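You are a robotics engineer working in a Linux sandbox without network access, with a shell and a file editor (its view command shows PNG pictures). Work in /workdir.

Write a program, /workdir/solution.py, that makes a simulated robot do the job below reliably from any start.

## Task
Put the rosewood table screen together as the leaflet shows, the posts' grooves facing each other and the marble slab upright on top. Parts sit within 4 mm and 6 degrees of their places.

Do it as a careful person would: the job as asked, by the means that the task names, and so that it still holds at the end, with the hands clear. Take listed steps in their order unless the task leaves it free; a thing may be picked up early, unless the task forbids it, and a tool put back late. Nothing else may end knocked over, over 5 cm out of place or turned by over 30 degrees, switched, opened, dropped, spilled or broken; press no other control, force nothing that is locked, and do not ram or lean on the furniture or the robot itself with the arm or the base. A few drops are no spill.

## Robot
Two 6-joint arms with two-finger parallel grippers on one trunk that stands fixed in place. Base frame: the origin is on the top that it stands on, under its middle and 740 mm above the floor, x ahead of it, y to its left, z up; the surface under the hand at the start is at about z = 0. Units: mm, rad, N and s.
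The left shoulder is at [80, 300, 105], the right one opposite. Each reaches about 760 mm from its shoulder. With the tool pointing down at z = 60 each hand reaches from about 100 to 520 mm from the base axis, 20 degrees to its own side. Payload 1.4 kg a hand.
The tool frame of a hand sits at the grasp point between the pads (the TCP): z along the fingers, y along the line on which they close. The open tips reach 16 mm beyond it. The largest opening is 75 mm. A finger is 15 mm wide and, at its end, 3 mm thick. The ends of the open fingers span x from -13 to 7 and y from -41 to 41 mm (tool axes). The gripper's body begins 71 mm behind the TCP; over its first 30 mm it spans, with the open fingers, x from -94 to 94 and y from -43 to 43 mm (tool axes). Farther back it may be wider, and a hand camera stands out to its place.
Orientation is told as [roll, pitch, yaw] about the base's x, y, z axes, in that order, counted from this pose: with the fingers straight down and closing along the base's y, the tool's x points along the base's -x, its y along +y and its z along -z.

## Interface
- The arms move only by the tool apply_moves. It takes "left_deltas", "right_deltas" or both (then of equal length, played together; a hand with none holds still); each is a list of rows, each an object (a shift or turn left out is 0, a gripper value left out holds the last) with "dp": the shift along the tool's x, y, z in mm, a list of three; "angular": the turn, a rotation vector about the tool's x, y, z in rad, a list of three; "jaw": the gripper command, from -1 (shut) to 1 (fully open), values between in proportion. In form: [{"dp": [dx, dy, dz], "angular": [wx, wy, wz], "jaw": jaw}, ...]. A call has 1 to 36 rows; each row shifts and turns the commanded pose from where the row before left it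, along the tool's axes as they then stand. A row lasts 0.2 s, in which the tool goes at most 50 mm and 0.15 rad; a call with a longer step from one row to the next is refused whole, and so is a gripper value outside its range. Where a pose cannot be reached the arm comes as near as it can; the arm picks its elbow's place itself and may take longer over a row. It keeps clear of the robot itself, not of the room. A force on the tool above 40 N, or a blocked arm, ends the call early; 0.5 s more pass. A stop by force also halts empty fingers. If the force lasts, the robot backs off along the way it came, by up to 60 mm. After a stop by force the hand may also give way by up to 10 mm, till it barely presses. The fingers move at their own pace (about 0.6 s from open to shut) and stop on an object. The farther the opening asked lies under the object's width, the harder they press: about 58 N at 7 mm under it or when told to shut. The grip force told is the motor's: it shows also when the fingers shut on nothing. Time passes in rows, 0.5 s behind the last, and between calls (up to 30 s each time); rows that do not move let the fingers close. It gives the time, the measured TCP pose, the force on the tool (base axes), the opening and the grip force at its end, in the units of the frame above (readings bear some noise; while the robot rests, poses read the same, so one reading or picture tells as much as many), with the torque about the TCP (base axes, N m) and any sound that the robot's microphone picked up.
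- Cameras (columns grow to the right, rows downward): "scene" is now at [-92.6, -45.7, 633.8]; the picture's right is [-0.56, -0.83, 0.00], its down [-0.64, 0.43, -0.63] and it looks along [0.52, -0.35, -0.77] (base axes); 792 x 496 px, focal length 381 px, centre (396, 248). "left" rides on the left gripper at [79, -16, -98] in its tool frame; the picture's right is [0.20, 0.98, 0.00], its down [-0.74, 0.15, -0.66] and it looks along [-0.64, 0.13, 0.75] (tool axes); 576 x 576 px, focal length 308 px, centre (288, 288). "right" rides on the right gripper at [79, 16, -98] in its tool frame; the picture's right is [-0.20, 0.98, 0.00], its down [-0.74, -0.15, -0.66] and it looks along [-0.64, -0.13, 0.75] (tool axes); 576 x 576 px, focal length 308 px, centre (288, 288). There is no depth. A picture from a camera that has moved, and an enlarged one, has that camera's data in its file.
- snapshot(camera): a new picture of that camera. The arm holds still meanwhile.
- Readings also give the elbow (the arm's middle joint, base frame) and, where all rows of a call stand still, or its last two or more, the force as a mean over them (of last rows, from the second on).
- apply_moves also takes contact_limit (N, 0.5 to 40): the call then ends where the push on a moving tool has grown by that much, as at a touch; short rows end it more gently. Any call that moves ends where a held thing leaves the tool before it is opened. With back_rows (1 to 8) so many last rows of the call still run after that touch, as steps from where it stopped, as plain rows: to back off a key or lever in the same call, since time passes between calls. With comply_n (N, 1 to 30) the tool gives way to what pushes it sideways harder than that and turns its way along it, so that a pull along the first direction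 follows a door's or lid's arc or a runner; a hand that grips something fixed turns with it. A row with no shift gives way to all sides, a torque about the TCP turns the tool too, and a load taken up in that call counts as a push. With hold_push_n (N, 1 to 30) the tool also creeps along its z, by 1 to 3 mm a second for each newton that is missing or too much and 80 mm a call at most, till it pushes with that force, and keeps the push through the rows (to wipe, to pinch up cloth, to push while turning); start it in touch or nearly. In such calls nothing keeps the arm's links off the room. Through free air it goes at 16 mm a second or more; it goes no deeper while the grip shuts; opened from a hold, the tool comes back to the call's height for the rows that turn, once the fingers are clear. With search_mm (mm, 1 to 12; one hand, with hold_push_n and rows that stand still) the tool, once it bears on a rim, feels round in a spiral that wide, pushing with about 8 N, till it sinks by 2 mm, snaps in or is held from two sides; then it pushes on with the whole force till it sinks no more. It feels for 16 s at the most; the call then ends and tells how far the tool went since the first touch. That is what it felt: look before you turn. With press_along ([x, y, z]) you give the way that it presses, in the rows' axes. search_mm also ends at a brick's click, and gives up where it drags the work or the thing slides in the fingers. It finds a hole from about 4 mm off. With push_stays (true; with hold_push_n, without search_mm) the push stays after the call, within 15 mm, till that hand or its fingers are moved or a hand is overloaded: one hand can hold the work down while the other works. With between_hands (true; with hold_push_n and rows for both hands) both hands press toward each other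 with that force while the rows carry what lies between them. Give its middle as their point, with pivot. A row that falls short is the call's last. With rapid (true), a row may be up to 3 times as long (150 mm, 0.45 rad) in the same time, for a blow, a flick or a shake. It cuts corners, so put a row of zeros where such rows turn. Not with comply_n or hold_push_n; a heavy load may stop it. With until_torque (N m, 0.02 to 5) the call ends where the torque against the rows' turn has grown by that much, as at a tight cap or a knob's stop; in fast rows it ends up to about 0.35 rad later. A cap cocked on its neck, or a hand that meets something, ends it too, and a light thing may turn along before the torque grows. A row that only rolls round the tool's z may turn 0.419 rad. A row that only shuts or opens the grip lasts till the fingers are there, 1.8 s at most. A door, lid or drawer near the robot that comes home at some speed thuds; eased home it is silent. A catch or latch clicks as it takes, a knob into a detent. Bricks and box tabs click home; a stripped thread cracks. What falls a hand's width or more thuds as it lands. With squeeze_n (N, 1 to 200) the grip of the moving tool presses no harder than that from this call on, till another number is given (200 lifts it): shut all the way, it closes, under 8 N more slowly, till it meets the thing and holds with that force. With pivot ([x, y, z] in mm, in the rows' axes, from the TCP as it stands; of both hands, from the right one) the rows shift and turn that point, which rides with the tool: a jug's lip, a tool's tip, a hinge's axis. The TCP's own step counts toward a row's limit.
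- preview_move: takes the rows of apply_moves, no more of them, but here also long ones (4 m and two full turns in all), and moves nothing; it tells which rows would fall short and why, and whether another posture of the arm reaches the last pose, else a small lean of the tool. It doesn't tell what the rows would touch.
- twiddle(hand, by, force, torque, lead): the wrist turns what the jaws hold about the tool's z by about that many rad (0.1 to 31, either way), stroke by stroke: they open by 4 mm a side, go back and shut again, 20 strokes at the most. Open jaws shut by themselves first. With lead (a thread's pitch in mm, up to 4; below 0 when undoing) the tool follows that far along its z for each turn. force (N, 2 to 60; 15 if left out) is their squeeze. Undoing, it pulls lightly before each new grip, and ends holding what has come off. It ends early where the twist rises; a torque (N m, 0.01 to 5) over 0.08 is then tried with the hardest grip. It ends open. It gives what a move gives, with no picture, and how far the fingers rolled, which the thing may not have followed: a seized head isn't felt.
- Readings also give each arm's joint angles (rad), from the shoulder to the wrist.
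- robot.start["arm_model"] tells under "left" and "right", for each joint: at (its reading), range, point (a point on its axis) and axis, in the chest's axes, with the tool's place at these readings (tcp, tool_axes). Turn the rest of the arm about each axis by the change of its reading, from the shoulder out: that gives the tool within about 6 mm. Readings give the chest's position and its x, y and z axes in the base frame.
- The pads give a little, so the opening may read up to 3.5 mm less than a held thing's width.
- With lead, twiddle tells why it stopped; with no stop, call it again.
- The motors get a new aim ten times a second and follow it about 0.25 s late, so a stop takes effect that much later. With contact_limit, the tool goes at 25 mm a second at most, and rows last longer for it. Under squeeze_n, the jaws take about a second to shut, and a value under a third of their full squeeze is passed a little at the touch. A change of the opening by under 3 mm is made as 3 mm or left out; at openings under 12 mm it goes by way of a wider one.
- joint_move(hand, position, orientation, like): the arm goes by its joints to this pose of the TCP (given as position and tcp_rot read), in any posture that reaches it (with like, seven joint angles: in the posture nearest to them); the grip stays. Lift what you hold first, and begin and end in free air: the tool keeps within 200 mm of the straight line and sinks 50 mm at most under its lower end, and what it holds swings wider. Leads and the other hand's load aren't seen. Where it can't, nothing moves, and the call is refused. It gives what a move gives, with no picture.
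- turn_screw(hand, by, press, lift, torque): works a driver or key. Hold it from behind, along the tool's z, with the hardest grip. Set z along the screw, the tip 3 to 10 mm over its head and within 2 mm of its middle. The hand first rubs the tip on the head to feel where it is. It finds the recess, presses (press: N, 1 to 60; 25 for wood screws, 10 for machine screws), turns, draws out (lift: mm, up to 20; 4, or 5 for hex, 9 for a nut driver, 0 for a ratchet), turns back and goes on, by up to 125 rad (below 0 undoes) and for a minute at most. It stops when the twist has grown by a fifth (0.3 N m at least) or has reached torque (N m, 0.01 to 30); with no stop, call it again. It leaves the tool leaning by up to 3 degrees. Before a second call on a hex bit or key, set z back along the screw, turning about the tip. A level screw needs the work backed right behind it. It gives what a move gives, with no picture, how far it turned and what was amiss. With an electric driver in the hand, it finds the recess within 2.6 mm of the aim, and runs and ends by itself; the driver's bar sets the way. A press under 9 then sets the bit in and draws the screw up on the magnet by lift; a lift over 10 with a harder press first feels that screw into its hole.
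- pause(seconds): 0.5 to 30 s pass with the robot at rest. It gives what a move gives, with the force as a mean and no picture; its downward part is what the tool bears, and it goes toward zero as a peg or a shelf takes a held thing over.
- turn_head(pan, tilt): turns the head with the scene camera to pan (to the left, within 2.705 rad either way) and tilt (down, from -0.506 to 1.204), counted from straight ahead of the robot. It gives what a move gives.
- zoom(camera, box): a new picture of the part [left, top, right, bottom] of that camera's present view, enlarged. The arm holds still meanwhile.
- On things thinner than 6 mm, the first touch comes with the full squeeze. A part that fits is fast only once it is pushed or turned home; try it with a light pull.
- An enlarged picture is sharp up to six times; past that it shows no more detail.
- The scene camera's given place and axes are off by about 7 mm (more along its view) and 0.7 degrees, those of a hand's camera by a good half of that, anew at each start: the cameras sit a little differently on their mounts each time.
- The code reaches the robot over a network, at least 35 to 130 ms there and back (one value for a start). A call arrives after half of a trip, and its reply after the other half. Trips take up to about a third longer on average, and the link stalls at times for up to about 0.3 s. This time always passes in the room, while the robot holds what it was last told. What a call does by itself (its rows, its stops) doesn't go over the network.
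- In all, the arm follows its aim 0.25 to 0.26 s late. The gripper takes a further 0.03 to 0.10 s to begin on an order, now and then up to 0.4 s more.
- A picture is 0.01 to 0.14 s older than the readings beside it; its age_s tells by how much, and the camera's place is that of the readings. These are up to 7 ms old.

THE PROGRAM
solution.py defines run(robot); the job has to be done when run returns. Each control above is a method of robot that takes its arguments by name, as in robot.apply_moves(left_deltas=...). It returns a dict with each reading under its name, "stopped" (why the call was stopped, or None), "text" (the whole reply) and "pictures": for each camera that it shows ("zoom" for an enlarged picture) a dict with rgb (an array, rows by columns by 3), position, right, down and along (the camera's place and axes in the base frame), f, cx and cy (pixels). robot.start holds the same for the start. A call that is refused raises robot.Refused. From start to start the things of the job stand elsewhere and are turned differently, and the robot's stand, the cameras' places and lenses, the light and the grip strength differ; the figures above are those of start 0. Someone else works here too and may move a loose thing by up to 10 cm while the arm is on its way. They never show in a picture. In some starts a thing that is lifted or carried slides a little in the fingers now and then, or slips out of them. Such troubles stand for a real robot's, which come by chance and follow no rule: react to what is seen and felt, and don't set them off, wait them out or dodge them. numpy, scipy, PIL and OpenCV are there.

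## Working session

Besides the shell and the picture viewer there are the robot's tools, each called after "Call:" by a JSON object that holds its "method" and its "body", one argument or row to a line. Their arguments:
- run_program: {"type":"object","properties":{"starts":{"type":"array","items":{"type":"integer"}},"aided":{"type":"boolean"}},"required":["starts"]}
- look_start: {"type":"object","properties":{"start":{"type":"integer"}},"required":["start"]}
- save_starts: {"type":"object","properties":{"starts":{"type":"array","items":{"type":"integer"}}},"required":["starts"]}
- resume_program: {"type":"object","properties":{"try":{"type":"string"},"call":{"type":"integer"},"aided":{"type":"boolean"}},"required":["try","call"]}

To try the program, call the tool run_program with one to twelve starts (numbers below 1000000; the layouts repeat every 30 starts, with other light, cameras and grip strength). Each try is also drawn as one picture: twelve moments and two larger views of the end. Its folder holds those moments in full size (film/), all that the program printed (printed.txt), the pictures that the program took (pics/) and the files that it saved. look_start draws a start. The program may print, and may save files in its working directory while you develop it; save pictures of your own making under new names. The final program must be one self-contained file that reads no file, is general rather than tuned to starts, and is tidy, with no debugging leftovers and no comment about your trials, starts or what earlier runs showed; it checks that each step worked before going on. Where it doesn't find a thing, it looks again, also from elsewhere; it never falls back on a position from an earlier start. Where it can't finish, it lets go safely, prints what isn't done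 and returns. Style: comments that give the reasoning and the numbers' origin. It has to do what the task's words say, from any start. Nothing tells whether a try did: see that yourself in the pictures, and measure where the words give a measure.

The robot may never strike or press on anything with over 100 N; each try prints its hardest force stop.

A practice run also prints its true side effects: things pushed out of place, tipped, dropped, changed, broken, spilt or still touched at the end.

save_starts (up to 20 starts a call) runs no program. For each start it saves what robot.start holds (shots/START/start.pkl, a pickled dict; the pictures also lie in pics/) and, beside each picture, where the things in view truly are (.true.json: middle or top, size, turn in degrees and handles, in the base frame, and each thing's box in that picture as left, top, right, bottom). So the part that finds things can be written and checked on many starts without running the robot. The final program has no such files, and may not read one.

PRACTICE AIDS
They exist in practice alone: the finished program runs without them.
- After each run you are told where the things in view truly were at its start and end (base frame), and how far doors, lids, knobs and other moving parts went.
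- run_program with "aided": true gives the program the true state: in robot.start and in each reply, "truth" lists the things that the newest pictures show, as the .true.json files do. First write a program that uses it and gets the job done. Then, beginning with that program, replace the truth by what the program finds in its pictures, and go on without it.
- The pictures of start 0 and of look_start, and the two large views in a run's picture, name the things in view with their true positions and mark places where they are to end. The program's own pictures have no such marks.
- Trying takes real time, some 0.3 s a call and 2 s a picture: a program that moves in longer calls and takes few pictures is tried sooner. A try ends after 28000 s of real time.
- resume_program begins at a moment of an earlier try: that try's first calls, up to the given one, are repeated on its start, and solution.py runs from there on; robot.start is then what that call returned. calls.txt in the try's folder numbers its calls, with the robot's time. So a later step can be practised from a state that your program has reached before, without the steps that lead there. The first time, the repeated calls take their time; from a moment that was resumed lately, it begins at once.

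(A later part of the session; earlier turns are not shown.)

```bash
cd /workdir/dev; cat ../src/h_arm.py; cat ../src/b_parts.py
```

```text
# ---------------------------------------------------------------------------------------------
# Moving an arm
# ---------------------------------------------------------------------------------------------

MOST_ROWS = 36
CREEP = 3.0            # mm a row; at this even pace the joints' friction stays the same
RUN_UP = 12.0          # mm of such motion after which the friction has settled
# N mm per rad, from pressing on the table.  The wrist is little more than a hinge.
STIFFNESS = np.array([80e3, 80e3, 80e3, 8e3, 8e3, 8e3])
# rad by which friction holds each joint short of its aim, and more for each N m that it bears;
# from moving the joints to and fro.
FRICTION = np.array([4, 3, 4, 5, 5, 5]) / 1000
FRICTION_PER_TORQUE = np.array([0, 1.2, 0.3, 0, 0, 0]) / 1000


class Arm:
    """Goals are true poses of the tool.  The aim sent to the motors differs from the goal by the
    believed error of the readings, and by a lead that makes up for friction and sag."""

    def __init__(self, robot, belief, side):
        self.robot, self.belief, self.side, self.nominal = robot, belief, side, NOMINAL[side]
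        self.mirror = np.array([-1, 1, 1, 1, -1, -1]) if side == 'left' else np.ones(6)
        self.squeezing = False
        self.restart(robot.start)
        # At the start the fingertips are within some millimetres of where they are read.
        belief.observe(None, side, self.aim, np.diag([1, 1, 1, 0, 0, 0]) / 4.0 ** 2)

    def reading(self, reply):
        rotation = Rotation.from_euler('xyz', reply[f'{self.side}_tcp_rot']).as_matrix()
        return make_pose(rotation, reply[f'{self.side}_position']) @ FINGERS_DOWN

    def restart(self, reply):
        """At the start and after a stop the robot aims at where the arm is."""
        self.aim = self.reading(reply)
        self.note(reply)
        self.goal, self.heading, self.lead = self.joints(), np.zeros(6), np.zeros(6)

    def note(self, reply):
        """Take in a reply.  Joint and tool readings bear separate noise, so both are used."""
        told = np.array(reply[f'{self.side}_joint angles'])
        told = self.mirror * np.r_[told[[0, 1, 3, 4]], np.pi / 2 - told[5], -told[6]]
        solved = self.nominal.joints(self.reading(reply))
        self.note_joints(told if np.isnan(solved).any() else (told + solved) / 2,
                         reply[f'{self.side}_gripper_width'])

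    def note_joints(self, joints, opening):
        self.belief.read_arm(self.side, joints, self.nominal.joints(self.aim), opening)

    def pose(self):
        return self.belief.pose(self.side)

    def joints(self):
        return self.belief.joints[self.side]

    def opening(self):
        return self.belief.opening[self.side]

    def check(self, reply):
        if reply['stopped']:
            self.restart(reply)
            raise Trouble(f"the {self.side} arm was {reply['stopped']}")
        self.note(reply)

    def play(self, rows):
        self.check(self.robot.apply_moves(**{f'{self.side}_deltas': rows}))

    def anchor(self):
        """Rows only add to the robot's own aim, which is not told; a joint move sets it outright."""
        q = self.goal * self.mirror
        with contextlib.suppress(self.robot.Refused):
            self.check(self.robot.joint_move(
                hand=self.side, position=self.aim[:3, 3].tolist(),
                orientation=Rotation.from_matrix((self.aim @ FINGERS_DOWN)[:3, :3]).as_euler('xyz').tolist(),
                like=[q[0], q[1], 0.0, q[2], q[3], np.pi / 2 - q[4], -q[5]]))

    def set_opening(self, opening):
        self.squeezing = opening == 0
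        self.play([{'jaw': 2 * opening / WIDEST - 1}])

    def bracing(self, q, newtons, point):
        """The lead with which this point of the tool pushes straight up, without moving."""
        links = self.nominal.links(q)
        point = links[-1][:3] @ [*point, 1]
        return newtons / STIFFNESS * [np.cross(link[:3, axis], point - link[:3, 3])[2]
                                      for link, axis in zip(links, JOINT_AXES)]

    def follow(self, way, push=0.0, point=(0, 0, 0)):
        """Lead the joints through these readings, one to a row, and push a point of the tool down."""
        aims = [self.aim]
        for q in way:
            # Friction changes sides as soon as a joint turns back.
            self.heading, self.goal = np.clip(self.heading + (q - self.goal) / 0.002, -1, 1), q
            friction = FRICTION + FRICTION_PER_TORQUE * np.abs(self.belief.torques(self.side, q))
            q = (q + self.lead + friction * self.heading
                 + self.bracing(q, *self.belief.load[self.side]) - self.bracing(q, push, point))
            aim = self.nominal.tool(np.clip(q, JOINT_LOW + 0.005, JOINT_HIGH - 0.005))
            aims.extend(straight(aims[-1], aim, 45.0, 0.145))
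        motions = [untwist(inverse(a) @ b).tolist() for a, b in zip(aims, aims[1:])]
        for first in range(0, len(motions), MOST_ROWS):
            self.aim = aims[:first + MOST_ROWS + 1][-1]
            self.play([{'dp': motion[:3], 'angular': motion[3:]} for motion in motions[first:first + MOST_ROWS]])

    def joints_for(self, goal):
        """What the joints will read when the tool is truly at the goal."""
        q = self.joints()
        for _ in range(2):
            q = self.belief.linkage(self.side, q).joints(goal)
            if slack(q) < -0.02:
                raise Trouble(f'a pose is out of reach of the {self.side} arm')
        return q

    def line(self, goals, step=CREEP, push=0.0, point=(0, 0, 0)):
        """Go straight to one goal or through several, at this many mm a row, pushing a point down."""
        corners = [self.goal, *map(self.joints_for, np.reshape(goals, (-1, 4, 4)))]
        way = []
        for a, b in zip(corners, corners[1:]):
            poses = straight(self.nominal.tool(a), self.nominal.tool(b), step, step / 100)
            way += [*self.nominal.joints(poses[:-1]), b]
        self.follow([q for q in way if np.isfinite(q).all()], push, point)

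    def swing(self, corners):
        """Go through these joint readings, all joints evenly; only for free air."""
        self.lead = np.zeros(6)
        for corner in corners:
            self.follow(self.nominal.between(self.goal, corner, 30))
        self.anchor()

    def rear(self):
        """Raise the hand by some 40 mm with the shoulder alone, which is always within reach."""
        self.follow(self.nominal.between(self.goal, self.goal - [0, 0.12, 0, 0, 0, 0], 8))

    def travel(self, space, q, skin, margins):
        """Go round the obstacles to these joint angles, keeping the widest margin that allows it."""
        for margin in margins:
            corners = space.route(self.joints(), q, skin, margin)
            if corners:
                self.swing(corners)
                return True
        return False

    def miss(self, goal, point=(0, 0, 0)):
        """From where this point of the tool is, to where it should be."""
        return (goal - self.pose())[:3] @ [*point, 1]

    def learn(self, goal, share=1.0):
        """Add a share of what the joints fall short of the goal to the lead."""
        self.lead = np.clip(self.lead + share * (self.joints_for(goal) - self.joints()), -0.06, 0.06)

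    def settle(self, goal, back, tolerance, point=(0, 0, 0)):
        """Come to the goal from the direction `back`, until the point is true across that direction.

        Friction is known only roughly.  Arriving just as the arm will go on makes what is left of
        it repeat, so that the lead can take it out.  Every move also scatters by up to 1 mm, so
        later rounds count for less.
        """
        for share in (1.0, 0.7, 0.5, 0.5):
            self.line([shift(*RUN_UP * unit(back)) @ goal, goal])
            miss = self.miss(goal, point)
            close = np.linalg.norm(np.cross(miss, unit(back))) < tolerance and np.linalg.norm(miss) < 2 * tolerance
            self.learn(goal, 0.5 if close else share)
            if close:
                return


# ---------------------------------------------------------------------------------------------
# The kit.  All sizes were measured in enlarged pictures of the parts, to about 0.2 mm.
# ---------------------------------------------------------------------------------------------

FOOT_TOP = 27.6        # height of the stand's feet and beam
POST_X = 78.0          # centre mortises, from the middle of the stand
BRACKET_Y = 29.0       # outer mortises, from the middle of a foot
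POST_LENGTH = 125.0    # above the shoulder
TENON_X = 73.5         # ends of panel, rail and slab, from their middle
GROOVE_X = 74.0        # floors of the grooves, from the middle of the stand
PANEL_HEIGHT = 38.4
RAIL_HEIGHT = 16.0
SLAB_HEIGHT = 165.0
HOLDER_TOP = 20.8
SLOT_DEPTH = 14.8
LEAFLET_TOP = (135.0, 265.0)    # its upper edge, behind and above the lower one


def stand_shape():
    """x along the beam, origin on the table."""
    width = (64.1, 92.0)
    end = prism([(47.8, 0), (63.3, 0), (63.3, 9), (60.9, 16.7), (47.8, 24)], X, width)
    foot = [box(width, (-47.8, 47.8), (3.9, FOOT_TOP))]
    foot += both([end, box(width, (34.5, 47.8), (0, 3.9))], Y)
    beam = box((-64.1, 64.1), (-8.8, 8.8), (14, FOOT_TOP))
    mortises = [box((-6.25, 6.25), (-6.25, 6.25), (9, FOOT_TOP)) + [POST_X, 0, 0]]
    mortises += both([box((-4.25, 4.25), (-9.25, 9.25), (13, FOOT_TOP)) + [POST_X, BRACKET_Y, 0]], Y)
    return Shape(both(foot, X) + [beam], 'rosewood', holes=both(mortises, X))


def post_shape():
    """Upright, groove toward +x, origin at the shoulder above the square tenon."""
    length = (0, POST_LENGTH)
    return Shape([box((-9, 4), (-10, 10), length), *both([box((4, 9), (4.5, 10), length)], Y),
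                  chamfered(6, 6, (-18, 0), below=(1.5, 2))], 'rosewood')


def bracket_shape():
    """Upright, straight edge toward +x, origin at the shoulder above the tenon."""
    carved = [(-16.5, 0), (-17.5, 7), (-13.5, 14.5), (-5.8, 20.5), (-5.5, 31), (-2, 40), (6, 45),
              (7, 55), (11.5, 62), (17.9, 62.7)]
    slices = [prism([low, high, (18, high[1]), (18, low[1])], Y, (-4, 4))
              for low, high in zip(carved, carved[1:])]
    return Shape(slices + [chamfered(9, 4, (-14, 0), below=(1.3, 2))], 'boxwood')


def panel_shape():
    """x along it, origin under its middle (as for the rail and the slab)."""
    return Shape([chamfered(TENON_X, 4, (0, PANEL_HEIGHT), (1.3, 2.5), (1.3, 2.5))], 'boxwood')


def rail_shape():
    section = [(y * side, z) for side in (-1, 1) for y, z in ((7.8, 0), (9, 1.2), (9, 14.8), (7.8, 16))]
    return Shape([prism(section, X, (-68.2, 68.2)),
                  chamfered(TENON_X, 4, (0, RAIL_HEIGHT), (1.3, 2), (1.3, 2))], 'rosewood', rounded=[0])


def slab_shape():
    return Shape([box((-67.8, 67.8), (-7, 7), (0, SLAB_HEIGHT)),
                  chamfered(TENON_X, 4, (0, 70), below=(1.3, 2.5))], 'rosewood')


def holder_shape():
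    """x from the brackets toward the slab, origin on the table under the panel."""
    return Shape([box((-71.7, 64.6), (-86, 86), (0, HOLDER_TOP))], 'boxwood')


def leaflet_shape():
    """An easel, y away from the reader, origin under the middle of its front edge."""
    ridge = [np.multiply(LEAFLET_TOP, k / 6) for k in range(7)] + [(193, 0)]
    slices = [np.unique(prism([a, b, (b[0], 0), (a[0], 0)], X, (-210, 210)), axis=0)
              for a, b in zip(ridge, ridge[1:])]
    return Shape(slices, 'paper', step=8.0)


SHAPES = {'stand': stand_shape(), 'post': post_shape(), 'bracket': bracket_shape(),
          'panel': panel_shape(), 'rail': rail_shape(), 'slab': slab_shape(),
          'holder': holder_shape(), 'leaflet': leaflet_shape()}


def kind_of(name):
    """Things and seats of one kind are told apart by a number: 'post1', 'post2'."""
    return name.rstrip('0123456789')


def shape_of(name):
    return SHAPES[kind_of(name)]


# How things rest on the table, with the middle of their footprint over the origin.
RESTS = {'post': [shift(53.5, 0, 9) @ turn(Y, -90 * DEG)], 'bracket': [shift(z=14)],
         **{kind: [np.eye(4)] for kind in ('stand', 'rail', 'holder', 'leaflet')}}

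# Where the parts stand in the holder as it is delivered.
SLOTS = {**{f'bracket{n + 1}': shift(-48, y, HOLDER_TOP) for n, y in enumerate((-60, -20, 20, 60))},
         'panel': shift(0, 0, 6) @ turn(Z, 90 * DEG), 'slab': shift(46.4, 0, 6) @ turn(Z, 90 * DEG)}

# Where they belong on the stand: grooves and straight edges face inward.
SEATS = {'post1': shift(POST_X, 0, FOOT_TOP) @ turn(Z, np.pi), 'post2': shift(-POST_X, 0, FOOT_TOP),
         **{f'bracket{n + 1}': shift(x * POST_X, y * BRACKET_Y, FOOT_TOP) @ turn(Z, -y * 90 * DEG)
            for n, (x, y) in enumerate(((1, 1), (-1, 1), (1, -1), (-1, -1)))},
         'panel': shift(z=FOOT_TOP), 'rail': shift(z=FOOT_TOP + PANEL_HEIGHT),
         'slab': shift(z=FOOT_TOP + PANEL_HEIGHT + RAIL_HEIGHT)}
BARS = ('panel', 'rail', 'slab')    # these slide down the posts' grooves
ORDER = ('post', 'bracket', *BARS)

# How far a part travels from the mouth of its mortise or grooves down to its seat.
TRAVEL = {'post': 18.0, 'bracket': 14.0, 'panel': POST_LENGTH, 'rail': POST_LENGTH - PANEL_HEIGHT,
          'slab': POST_LENGTH - PANEL_HEIGHT - RAIL_HEIGHT}

# In N, from how far the arm sags under them.
WEIGHTS = {'stand': 2.5, 'post': 0.4, 'bracket': 0.1, 'panel': 0.4, 'rail': 0.4, 'slab': 3.0}

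# Turns that leave a part as it was.
HALF_TURN = turn(Z, np.pi)
BOTH_WAYS = np.array([np.eye(4), HALF_TURN])
SYMMETRIES = {'post': BOTH_WAYS[:1], 'bracket': BOTH_WAYS[:1], 'panel': BOTH_WAYS, 'rail': BOTH_WAYS, 'slab': BOTH_WAYS}
```

```bash
cd /workdir/dev; cat ../src/g_plan.py | head -c 29000
```

```text
# ---------------------------------------------------------------------------------------------
# Where an arm has room
# ---------------------------------------------------------------------------------------------

TIGHT = 2.5            # least clearance of a hand that creeps, guided by a close look
ROOMY = 18.0           # clearance on the way: a moving arm trails its aim and cuts corners
SLACK_NOW, SLACK_LATER = 0.07, 0.13    # rad to spare in the joints, now and for later steps
WALL = 3000.0
DETOURS = np.array([(0, 0, 40), (0, 0, 90), (0, 0, 150), (60, 0, 40), (-60, 0, 40), (0, 60, 40), (0, -60, 40),
                    (40, 90, 120), (40, -90, 120)])    # shifts of the hand that may lead round an obstacle


def prisms_of(bodies):
    """Outline from above and height of each solid."""
    solids = [apply(pose, solid) for body, pose in bodies for solid in body.solids]
    return [(cv2.convexHull(solid[:, :2].astype(np.float32))[:, 0], solid[:, 2].max()) for solid in solids]


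def bodies_of(scene, without=()):
    return [(shape_of(name), pose) for name, pose in scene.items() if name not in without]


def open_skin(side, grasp):
    return hand_skin(side, grasp.opening)


def laden_skin(side, grasp, name):
    return np.vstack([hand_skin(side, grasp.width), apply(inverse(grasp.pose), shape_of(name).skin)])


class Space:
    """Obstacles as a relief with 1 mm cells.  Nothing here overhangs, so up is always free.

    `terraces` are nested outlines with the height that is to be kept inside them; outside the
    first there is wall.  `arm` is the linkage that is to move among the obstacles.
    """

    def __init__(self, prisms, terraces=(), arm=None):
        self.prisms, self.terraces, self.arm = sorted(prisms, key=lambda prism: prism[1]), terraces, arm
        outlines = np.vstack([outline for outline, _ in terraces or prisms])
        self.origin = outlines.min(0) - 45
        self.size = (outlines.max(0) + 45 - self.origin).astype(int)
        self.reliefs = {}

    def relief(self, margin):
        """Heights in tenths of a millimetre, grown by the margin."""
        if margin not in self.reliefs:
            heights = np.full(self.size[::-1], 10 * (WALL if self.terraces else -WALL), np.int16)
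            for outline, top in self.terraces:
                cv2.fillConvexPoly(heights, (outline - self.origin).astype(np.int32), 10 * (top + margin))
            for outline, top in self.prisms:
                outline = np.round((outline - self.origin) * 8).astype(np.int32)
                cv2.fillConvexPoly(heights, outline, 10 * float(top + margin), shift=3)
                cv2.polylines(heights, [outline], True, 10 * float(top + margin), int(2 * margin), shift=3)
            self.reliefs[margin] = heights
        return self.reliefs[margin]

    def clear(self, points, margin, table=True):
        """Whether all points (along the last axis but one) keep the margin, also from the table."""
        x = np.clip(points[..., 0] + (0.5 - self.origin[0]), 0, self.size[0] - 1).astype(int)
        y = np.clip(points[..., 1] + (0.5 - self.origin[1]), 0, self.size[1] - 1).astype(int)
        heights = self.relief(margin)[y, x] / 10
        return (points[..., 2] > (np.maximum(heights, margin) if table else heights)).all(-1)

    def tightness(self, side, grasp, hand):
        """Cost of how near the hand, shut or open, comes to anything."""
        skin = apply(hand, np.vstack([hand_skin(side, grasp.width), open_skin(side, grasp)]))
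        cost = np.inf
        for margin, then in ((TIGHT, 3.0), (4.0, 1.0), (6.5, 0.0)):
            if skin[:, 2].min() < TIGHT or not self.clear(skin, margin, table=False):
                break
            cost = then
        return cost

    def fits(self, q, skin, margin, table=True, arm_margin=ROOMY):
        """Whether the arm, with these points on its tool, is in reach and clear, for each row of q."""
        good = (slack(q) > 0.03) & ~self.arm.guarded(q)
        links = self.arm.links(q[good])
        arm = np.concatenate([apply(links[link], LINKS[link].skin[::3]) for link in (2, 3)], 1)
        good[good] = self.clear(apply(links[-1], skin), margin, table) & self.clear(arm, max(margin, arm_margin))
        return good

    def strain(self, hands, rise, least):
        """Cost of reaching each of these tool poses and of rising from it; infinite if impossible."""
        spare = np.minimum(*(slack(self.arm.joints(shift(z=z) @ hands)) for z in (0, rise)))
        far = np.linalg.norm(hands[..., :2, 3] - self.arm.base[:2, 3], axis=-1)
        # Far out the arm is softer and less exact.  Keeping to one arm saves getting to know the other.
        cost = 20 * np.maximum(0.28 - spare, 0) + np.maximum(far - 420, 0) / 80 + 0.5 * (self.arm.side == 'left')
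        return np.where(spare > least, cost, np.inf)

    def reach(self, grasp, poses, rise, least, margin):
        """Cost of holding a part at each of many poses; the check of the clearance is coarse."""
        hands = poses @ grasp.pose
        cost = self.strain(hands, rise, least)
        good = np.isfinite(cost)
        skin = open_skin(self.arm.side, grasp)[::17]
        good[good] = self.fits(self.arm.joints(hands[good]), skin, margin, table=False)
        return np.where(good, cost + grasp.cost, np.inf)

    def way_out(self, hand, skin):
        """Shifts to the corners of a way from a tight spot into free air, or None."""
        way = self.straight_way(hand, skin)
        if way is not None:
            return way[None]
        if self.fits(self.arm.joints(shift(z=[4]) @ hand), skin, TIGHT - 0.5)[0]:
            for rise in (40 * UP, 64 * UP):
                way = self.straight_way(shift(*rise) @ hand, skin)
                if way is not None:
                    return np.array([rise, rise + way])
        return None

    def straight_way(self, hand, skin):
        """The shift along a short straight way into free air, or None."""
        # The fingers close along a level line, and slide off a part at right angles to it.
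        level = apply(turn(Z, np.array([0, 4, 1, 3, 5, 7, 2, 6]) * np.pi / 4), np.cross(hand[None, :3, 1], UP))[:, 0]
        ways = [UP] + [unit(way + rise * UP) for rise in (1.5, 0.5, 0) for way in level]
        found = []
        for way in ways:
            steps = np.arange(1, 45)[:, None] * 4.0 * way
            q = self.arm.joints(shift(*steps.T) @ hand)
            for k in range(1, min([len(steps)] + [end for end, _ in found]), 2):
                if slack(q[k]) < 0.05 or not self.fits(q[k - 1:k + 1], skin, TIGHT - 0.5).all():
                    break
                if self.fits(q[k:k + 1], skin, ROOMY + 2)[0]:
                    found.append((k - 8, steps[k]))    # a later way has to be 30 mm shorter to win
                    break
        return found[-1][1] if found else None

    def route(self, start, goal, skin, margin):
        """Joint angles of the corners of the shortest free way through some likely postures, or None."""
        ends = np.clip([start, goal], JOINT_LOW + 0.04, JOINT_HIGH - 0.04)    # either may be at a limit
        aside = self.arm.joints(shift(*DETOURS.T)[:, None] @ self.arm.tool(ends)).reshape(-1, 6)
        reared = [q + share * (np.r_[q[0], PARKED[1:4], q[4:]] - q) for q in ends for share in (0.35, 0.7, 1)]
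        lifted = [q - [0, shoulder, elbow, 0, 0, 0] for q in ends
                  for shoulder, elbow in ((0.15, 0), (0.3, 0), (0.5, 0), (0.3, -0.1), (0.6, -0.15), (0, 0.2))]
        nodes = np.vstack([aside, reared, lifted, *(np.r_[q[0], PARKED[1:]] for q in ends)])
        nodes = np.vstack([ends, nodes[self.fits(nodes, skin, margin) & (slack(nodes) > 0.05)]])
        lengths = np.linalg.norm((nodes[:, None] - nodes) * [1, 1, 1, 0.6, 0.5, 0.3], axis=2) + 0.1

        @functools.cache
        def free(i, j):
            way = self.arm.between(nodes[i], nodes[j], 12)
            return all(self.fits(way[k::4], skin, margin, arm_margin=margin).all() for k in (2, 0, 1, 3))

        # Checking a leg is slow, so only those of the shortest way are checked, and struck out.
        while (onward := dijkstra(lengths, indices=1, return_predecessors=True)[1])[0] >= 0:
            path = [0]
            while path[-1] != 1:
                path.append(onward[path[-1]])
            blocked = next((leg for leg in zip(path, path[1:]) if not free(*leg)), None)
            if blocked is None:
                return [*nodes[path[1:-1]], goal]
            lengths[blocked] = lengths[blocked[::-1]] = np.inf
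        return None


def grown(points, margin):
    """Outline from above of the points, with a margin round it."""
    ring = margin * np.array([[np.cos(a), np.sin(a)] for a in np.arange(16) * np.pi / 8])
    return cv2.convexHull((points[:, None, :2] + ring).reshape(-1, 2).astype(np.float32))[:, 0]


def inside(outline, points):
    normals = (np.roll(outline, -1, 0) - outline)[:, ::-1] * [-1, 1]
    return (points[..., :2] @ normals.T >= (outline * normals).sum(1)).all(-1)


class Room:
    """What is not part of the job: the robot's fixed parts, the resting arm, other kits and walls."""

    def __init__(self, belief, parked, first_reach):
        self.belief, self.parked, self.first_reach = belief, parked, first_reach
        self.known = np.zeros((0, 3))
        self.limits = self.top = self.terraces = None

    def widen(self, scene):
        """Table and room are convex, so all is safe that lies between things known to be safe."""
        middle = np.mean([pose[:3, 3] for name, pose in scene.items() if kind_of(name) != 'leaflet'], 0)
        for name, pose in scene.items():
            if kind_of(name) != 'leaflet':
                self.known = np.vstack([self.known, apply(pose, shape_of(name).corners)])
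            elif abs(inverse(pose)[0] @ [*middle, 1]) < 340:    # not the leaflet of the next kit
                self.known = np.vstack([self.known, apply(pose, box((-210, 210), [0], [0]))])
        # The robot stands on the table, too.  The things lie well inside the table's rim.
        feet = np.clip(self.known, [30, -300, 0], [30, 300, 0])
        points = np.vstack([self.known, feet])
        self.top = grown(points, 45)
        # A robot is set up where it can turn about: its elbows stand out by 190 mm.
        turrets = np.array([arm.base[:3, 3] for arm in NOMINAL.values()])
        self.limits = grown(np.vstack([grown(points, 170), grown(self.first_reach, 30), grown(turrets, 215)]), 0)
        # Beyond this kit's place stands another: small blocks nearby, a column farther off.
        self.terraces = [(self.limits, 150.0), (grown(points, 170), 40.0), (self.top, -WALL)]

    def spots(self, step):
        """A grid of poses on the table, within good reach of an arm."""
        places = np.mgrid[100:560:step, -640:640:step].reshape(2, -1).T
        away = np.min([np.linalg.norm(places - arm.base[:2, 3], axis=1) for arm in NOMINAL.values()], 0)
        places = places[inside(self.top, places) & (away < 440)]
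        return (shift(*places.T)[:, None] @ turn(Z, np.arange(0, 360, 15) * DEG)).reshape(-1, 4, 4)

    def space(self, side, bodies):
        """The space for this arm, or for a thing on the table (side None)."""
        resting = [piece for other in SIDES if side not in (None, other)
                   for piece in self.belief.linkage(other).bodies(self.parked[other], WIDEST)]
        return Space(prisms_of(bodies + resting + self.belief.fixed_bodies()), self.terraces,
                     side and self.belief.linkage(side))


# ---------------------------------------------------------------------------------------------
# Planning.  Costs are on one scale, on which an extra pick and place is ten.
# ---------------------------------------------------------------------------------------------

HOVER = 8.0            # height over the mouth of a seat at which a part is lined up
LIFT_OUT = SLOT_DEPTH + HOVER
EXTRA_MOVE = 10.0
# Degrees by which the hand may lean sideways, as the pads will square the part up: away from the
# slab, which stands right beside the panel, or toward a part at the limit of its reach.
LEANS = {'panel': (0, 5, -5, 7, -7, 9, -9)}
OUT_OF_REACH = 35.0    # a seat for which the stand will have to be dragged, with its parts in it

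# One pick and place.  `hand` is the tool's pose at the pick and `goal` the part's at the end, both
# in the base frame; the part is let go `drop` above the goal, which lies in `seat`, if in any.
# `ways` lead into free air: from the pick, from the lifted part, from the entry and from the goal.
Move = namedtuple('Move', 'name side grasp hand goal seat drop ways', defaults=[None])
NO_MOVE = (np.inf, None)


def entry_of(name, pose, seated):
    """Where a part waits before it goes down to this pose; a bracket also keeps off its post."""
    kind = kind_of(name)
    if not seated:
        return shift(z=LIFT_OUT) @ pose
    return shift(z=TRAVEL[kind] + HOVER) @ pose @ shift(x=-4.0 * (kind == 'bracket'))


def frame_of(seats):
    """The stand with parts in these seats, in its own frame."""
    return Space(prisms_of(bodies_of({'stand': np.eye(4), **{seat: SEATS[seat] for seat in seats}})))


def free_ways(*ends):
    """The ways into free air from these (space, pose of the hand, skin); None if one is blocked."""
    ways = []
    for space, hand, skin in ends:
        ways.append(space.way_out(hand, skin))
        if ways[-1] is None:
            return None
    return ways


def cheapest(options):
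    """Tuples that begin with a cost: the finite ones, cheapest first."""
    return sorted((option for option in options if np.isfinite(option[0])), key=lambda option: option[0])


class Planner:
    """Finds the next move for one state of the work.

    `scene` has the poses of all things; `standing` tells which part stands in which seat, and
    `filled` which of these seats are done (a post may stand in its mortise but face wrongly).
    A way to hold a thing is a `key`, (side, number of the grasp); `failed` lists the
    (name, side, grasp) that have led to trouble.
    """

    def __init__(self, room, scene, standing, filled, failed):
        self.room, self.scene, self.standing, self.filled, self.failed = room, scene, standing, filled, failed
        self.assembly = frozenset(['stand', *standing.values()])
        self.low = frozenset(name for name in scene if kind_of(name) in ('post', 'rail')) - self.assembly
        self.spaces, self.known_picks, self.known_ways = {}, {}, {}
        self.to_fill = sorted((seat for seat in SEATS if seat not in filled), key=lambda seat: seat not in standing)
        # The leaflet's order is kept, but the seats of one kind may be filled in any order.
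        self.next_seats = [seat for seat in self.to_fill if kind_of(seat) == kind_of(self.to_fill[0])]
        if self.to_fill[0] in standing:
            del self.next_seats[1:]

    def moved(self, name, goal):
        """The planner for the same state with one thing elsewhere."""
        change, family = goal @ inverse(self.scene[name]), self.assembly if name == 'stand' else [name]
        scene = {other: change @ pose if other in family else pose for other, pose in self.scene.items()}
        return Planner(self.room, scene, self.standing, self.filled, self.failed)

    def space(self, side, without=frozenset()):
        if (side, without) not in self.spaces:
            self.spaces[side, without] = self.room.space(side, bodies_of(self.scene, without))
        return self.spaces[side, without]

    def parts_for(self, seat):
        if seat in self.standing:
            return [self.standing[seat]]
        return [name for name in self.scene if kind_of(name) == kind_of(seat) and name not in self.assembly]

    def gone_by(self, seat):
        """The things that will have left their present places by this seat's turn."""
        return frozenset(name for name in self.scene if kind_of(name) in ORDER[:ORDER.index(kind_of(seat))])

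    def picks(self, name, gone=frozenset()):
        """{key: (cost, tool pose)} for taking a thing from where it is."""
        if (name, gone) in self.known_picks:
            return self.known_picks[name, gone]
        found = self.known_picks[name, gone] = {}
        leans = np.array(LEANS.get(kind_of(name), [0]) if name not in self.assembly else [0])
        for side, (number, grasp) in itertools.product(SIDES, enumerate(GRASPS[kind_of(name)])):
            space, key = self.space(side, gone | {name}), (side, number)
            hand = self.scene[name] @ grasp.pose
            pads = shift(*(hand @ shift(z=10))[:3, 3]) @ turn(Z, np.arctan2(hand[1, 1], hand[0, 1]) - np.pi / 2)
            raised = shift(z=(grasp.opening / 2 + 4) * np.abs(leans) * DEG)    # the lower finger keeps its height
            hands = raised @ pads @ turn(X, leans * DEG) @ inverse(pads) @ hand
            costs = space.strain(hands, LIFT_OUT + 12, SLACK_NOW) + np.abs(leans) / 2
            costs += sum(6 * np.exp(-np.dot(gap(grasp.pose, tried[2].pose), [1 / 30, 1 / (20 * DEG)]))
                         for tried in self.failed if tried[:2] == (name, side))
            for cost, hand in cheapest(zip(costs, hands)):
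                if cost < found.get(key, NO_MOVE)[0]:
                    cost += space.tightness(side, grasp, hand)
                    if cost < found.get(key, NO_MOVE)[0]:
                        found[key] = cost, hand
        return found

    def rest_of(self, name):
        """How a thing can be set down on the table for a new grip; None if it cannot."""
        kind, pose = kind_of(name), self.scene[name]
        if kind not in RESTS or name in self.standing.values():
            return None
        # A post stays on the side it lies on: the fingers cannot get under it to roll it.
        return shift(*-(pose @ [*shape_of(name).centre, 1])[:2]) @ pose if kind == 'post' else RESTS[kind][0]

    def table_keys(self, name):
        """The ways to hold a thing that keep the hand off the table when it rests there."""
        rest = self.rest_of(name)
        return [(side, number) for side in SIDES for number, grasp in enumerate(GRASPS[kind_of(name)])
                if rest is not None and apply(rest @ grasp.pose, open_skin(side, grasp))[:, 2].min() > TIGHT]

    def beginnings(self, name, gone):
        """{key: rough cost} of getting a thing into the hand, at once or with a new grip."""
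        costs = {key: cost for key, (cost, _) in self.picks(name, gone).items()}
        extra = EXTRA_MOVE * (2.0 if kind_of(name) == 'bracket' else 1.2)    # a standing bracket may topple
        return {**{key: extra + min(costs.values(), default=np.inf) for key in self.table_keys(name)}, **costs}

    def holds(self, seat, pose, present, stands, keys, least):
        """{key: (cost for each pose of the stand, drop)} for holding a part at a pose on the stand."""
        kind, frame, found = kind_of(seat), frame_of(present), {}
        for side, number in keys:
            grasp, space = GRASPS[kind][number], self.space(side, self.assembly | self.gone_by(seat) | self.low)
            # Between the posts the hand cannot always follow a panel or rail right down.
            for drop in range(0, 37 if kind in ('panel', 'rail') else 1, 4) if grasp.square else ():
                end = shift(z=drop) @ pose
                tight = frame.tightness(side, grasp, end @ grasp.pose)
                if np.isfinite(tight):
                    cost = space.reach(grasp, stands @ end, TRAVEL[kind] + HOVER + 14 - drop, least, 100 * least)
                    found[side, number] = cost + tight + drop / 6, drop
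                    break
        return found

    def endings(self, seat, present, stands, keys, least):
        """Options (cost for each pose of the stand, key, pose on the stand, drop) for a seat."""
        kind = kind_of(seat)
        poses = [(SEATS[seat] @ symmetry, 0.0) for symmetry in SYMMETRIES[kind]]
        if kind == 'post' and seat not in self.standing:
            # A hand that has raised a post is on its groove's side, where the other post may be.
            # The tenon is square, so the post can be set in facing away and turned afterwards.
            tops = [(side, n) for side in SIDES for n, grasp in enumerate(GRASPS[kind]) if grasp.pose[2, 3] > 105]
            right = self.holds(seat, SEATS[seat], present, stands, tops, least)
            for wrong in SEATS[seat] @ turn(Z, np.array([90, -90, 180]) * DEG):
                twists = [cost + right[key][0] for key, (cost, _) in
                          self.holds(seat, wrong, present, stands, right, least).items()]
                if twists:
                    poses.append((wrong, EXTRA_MOVE + np.min(twists, 0)))
        return [(cost + extra, key, pose, drop) for pose, extra in poses
                for key, (cost, drop) in self.holds(seat, pose, present, stands, keys, least).items()]

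    def ways_out(self, name, key):
        """The ways into free air from a pick, for the open hand and the laden one; None if blocked."""
        if (name, key) not in self.known_ways:
            side, grasp, hand = key[0], GRASPS[kind_of(name)][key[1]], self.picks(name)[key][1]
            lifted = entry_of(name, hand @ inverse(grasp.pose), name in self.standing.values()) @ grasp.pose
            self.known_ways[name, key] = free_ways(
                (self.space(side), hand, open_skin(side, grasp)),
                (self.space(side, frozenset([name])), lifted, laden_skin(side, grasp, name)))
        return self.known_ways[name, key]

    def takeable(self, name, options, count):
        """The first few options (cost, key, ...) whose picks have a way out."""
        return itertools.islice((option for option in options if self.ways_out(name, option[1])), count)

    def first_passable(self, name, options, seat, helps=bool):
        """(cost, move) for the cheapest of the options (cost, key, goal, drop) that has free ways."""
        for cost, key, goal, drop in self.takeable(name, cheapest(options), 16):
            side, grasp, hand = key[0], GRASPS[kind_of(name)][key[1]], self.picks(name)[key][1]
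            during, laden = self.space(side, frozenset([name])), laden_skin(side, grasp, name)
            after = self.room.space(side, bodies_of({**self.scene, name: goal}))
            entry = entry_of(name, goal, bool(seat)) @ grasp.pose
            ways_in = free_ways((during, entry, laden),
                                (after, shift(z=drop) @ goal @ grasp.pose, open_skin(side, grasp)))
            if ways_in:
                move = Move(name, side, grasp, hand, goal, seat, drop, self.ways_out(name, key) + ways_in)
                lifted = entry_of(name, hand @ inverse(grasp.pose), name in self.standing.values()) @ grasp.pose
                start, end = (during.arm.joints(shift(*way[-1]) @ at) for way, at in zip(move.ways[1:3], (lifted, entry)))
                if during.route(start, end, laden[::5], 12.0) and helps(move):
                    return cost, move
        return NO_MOVE

    def is_free(self, name, poses, margin, without=frozenset()):
        """Whether the table is free for a thing at each of these poses."""
        skin = apply(poses, shape_of(name).skin[::5])
        return (self.space(None, without | {name}).clear(skin, margin, table=False)
                & inside(self.room.top, skin[:, ::5]).all(1))

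    def at_table(self, name, key, poses):
        space = self.space(key[0], frozenset([name]))
        return space.reach(GRASPS[kind_of(name)][key[1]], poses, LIFT_OUT + 12, SLACK_LATER, 14.0)

    def lay(self, name, poses, then, helps=bool):
        """(cost, move) that sets a thing down at one of the poses; `then` is what follows on each."""
        poses, then, options = poses[np.isfinite(then)], then[np.isfinite(then)], []
        keys = set(self.table_keys(name))
        picks = [(cost, key) for key, (cost, _) in self.picks(name).items() if key in keys]
        # Beside the best spot another good one is offered, as a spot may turn out to be walled in.
        random = np.random.default_rng(len(self.failed))
        for cost, key in picks if len(poses) else ():
            costs = cost + self.at_table(name, key, poses) + then
            other = (costs + random.uniform(0, 4, len(poses))).argmin()
            options += [(costs[k], key, poses[k], 0) for k in {costs.argmin(), other}]
        return self.first_passable(name, options, None, helps)

    def relay(self, name, worth, future, helps=bool):
        """(cost, move) that sets a thing down where it can be taken with a better grip.

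        `worth` tells for each key what the rest costs; `future` is the planner for that time.
        """
        wanted = cheapest((worth.get(key, np.inf), key) for key in self.table_keys(name))[:12]
        if not wanted:
            return NO_MOVE
        poses = self.room.spots(30) @ self.rest_of(name)
        poses = poses[self.is_free(name, poses, 25.0) & future.is_free(name, poses, 25.0)]
        then = np.min([cost + future.at_table(name, key, poses) for cost, key in wanted], 0)
        far = np.linalg.norm(poses[:, :3, 3] - self.scene[name][:3, 3], axis=1)
        return self.lay(name, poses, EXTRA_MOVE + then + far / 150, helps)

    def options_for(self, seat, present):
        """Options (cost, key, goal, drop) for a seat with the stand where it is, and the best for each key."""
        stand, names = self.scene['stand'], self.parts_for(seat)
        keys = {key for name in names for key in [*self.picks(name), *self.table_keys(name)]}
        options = cheapest((cost[0], key, stand @ pose, drop) for cost, key, pose, drop in
                           self.endings(seat, present, stand[None], sorted(keys), SLACK_NOW))
        return options, {key: cost for cost, key, _, _ in reversed(options)}

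    def set_in(self, name, seat, options):
        """(cost, move) that takes a part straight to a seat by one of these options."""
        picks = self.picks(name)
        return self.first_passable(name, [(picks[key][0] + cost, key, *more)
                                          for cost, key, *more in options if key in picks], seat)

    def part_move(self):
        """The best move that brings a next part toward its seat with the stand where it is, or None."""
        tasks, seats = [], self.next_seats
        if not self.standing:
            # The bare stand is the same after half a turn; the order of its two seats matters.
            seats = [seats[self.outlook(self.scene['stand'] @ BOTH_WAYS, SLACK_NOW + 0.02).argmin()]]
        for seat in seats:
            options, worth = self.options_for(seat, [other for other in self.standing if other != seat])
            tasks += [(options[0][0], name, seat, options, worth) for name in self.parts_for(seat) if options]
        best = NO_MOVE
        for least, name, seat, options, _ in cheapest(tasks):
            if least < best[0]:
                best = min(best, self.set_in(name, seat, options), key=lambda found: found[0])
        for least, name, seat, options, worth in cheapest(tasks):
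            if least + 1.5 * EXTRA_MOVE < best[0]:
                cost, move = self.relay(name, worth, self,
                                        lambda move: self.moved(name, move.goal).set_in(name, seat, options)[1])
                if cost + 0.5 * EXTRA_MOVE < best[0]:
                    return move
        return best[1]

    def outlook(self, stands, least):
        """Cost of the rest of the job for each pose of the stand."""
        total, can_go_on, present = 0, False, list(self.filled)
        for seat in self.to_fill:
            starts = [self.beginnings(name, self.gone_by(seat)) for name in self.parts_for(seat)]
            options = self.endings(seat, present, stands, sorted({key for start in starts for key in start}), least)
            # Any of the loose parts may be the one that is left for this seat.
            cost = np.mean([np.min([np.full(len(stands), OUT_OF_REACH)] + [start[key] + cost for cost, key, _, _ in options
                                                                          if key in start], 0) for start in starts], 0)
            total, present = total + cost, present + [seat]
            can_go_on |= (cost < OUT_OF_REACH) & (seat in self.next_seats[:4 if self.standing else 1])
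        return np.where(can_go_on, total, np.inf)

    def better_places(self, go_on_here):
        """Poses for the stand that are worth the move, their costs, and the things that lie there."""
        here, stands = self.scene['stand'], self.room.spots(20)
        stands = stands[self.is_free('stand', stands, 14.0, self.assembly | self.low)]
        skin = apply(stands, SHAPES['stand'].skin[::5])
        blocks = {name: ~Space(prisms_of([(shape_of(name), self.scene[name])])).clear(skin, 14.0, table=False)
                  for name in self.low}
        offsets = inverse(here) @ stands
        effort = np.linalg.norm(offsets[:, :2, 3], axis=1) / 100 + np.abs(np.arctan2(offsets[:, 1, 0], offsets[:, 0, 0]))
        costs = self.outlook(sta
```

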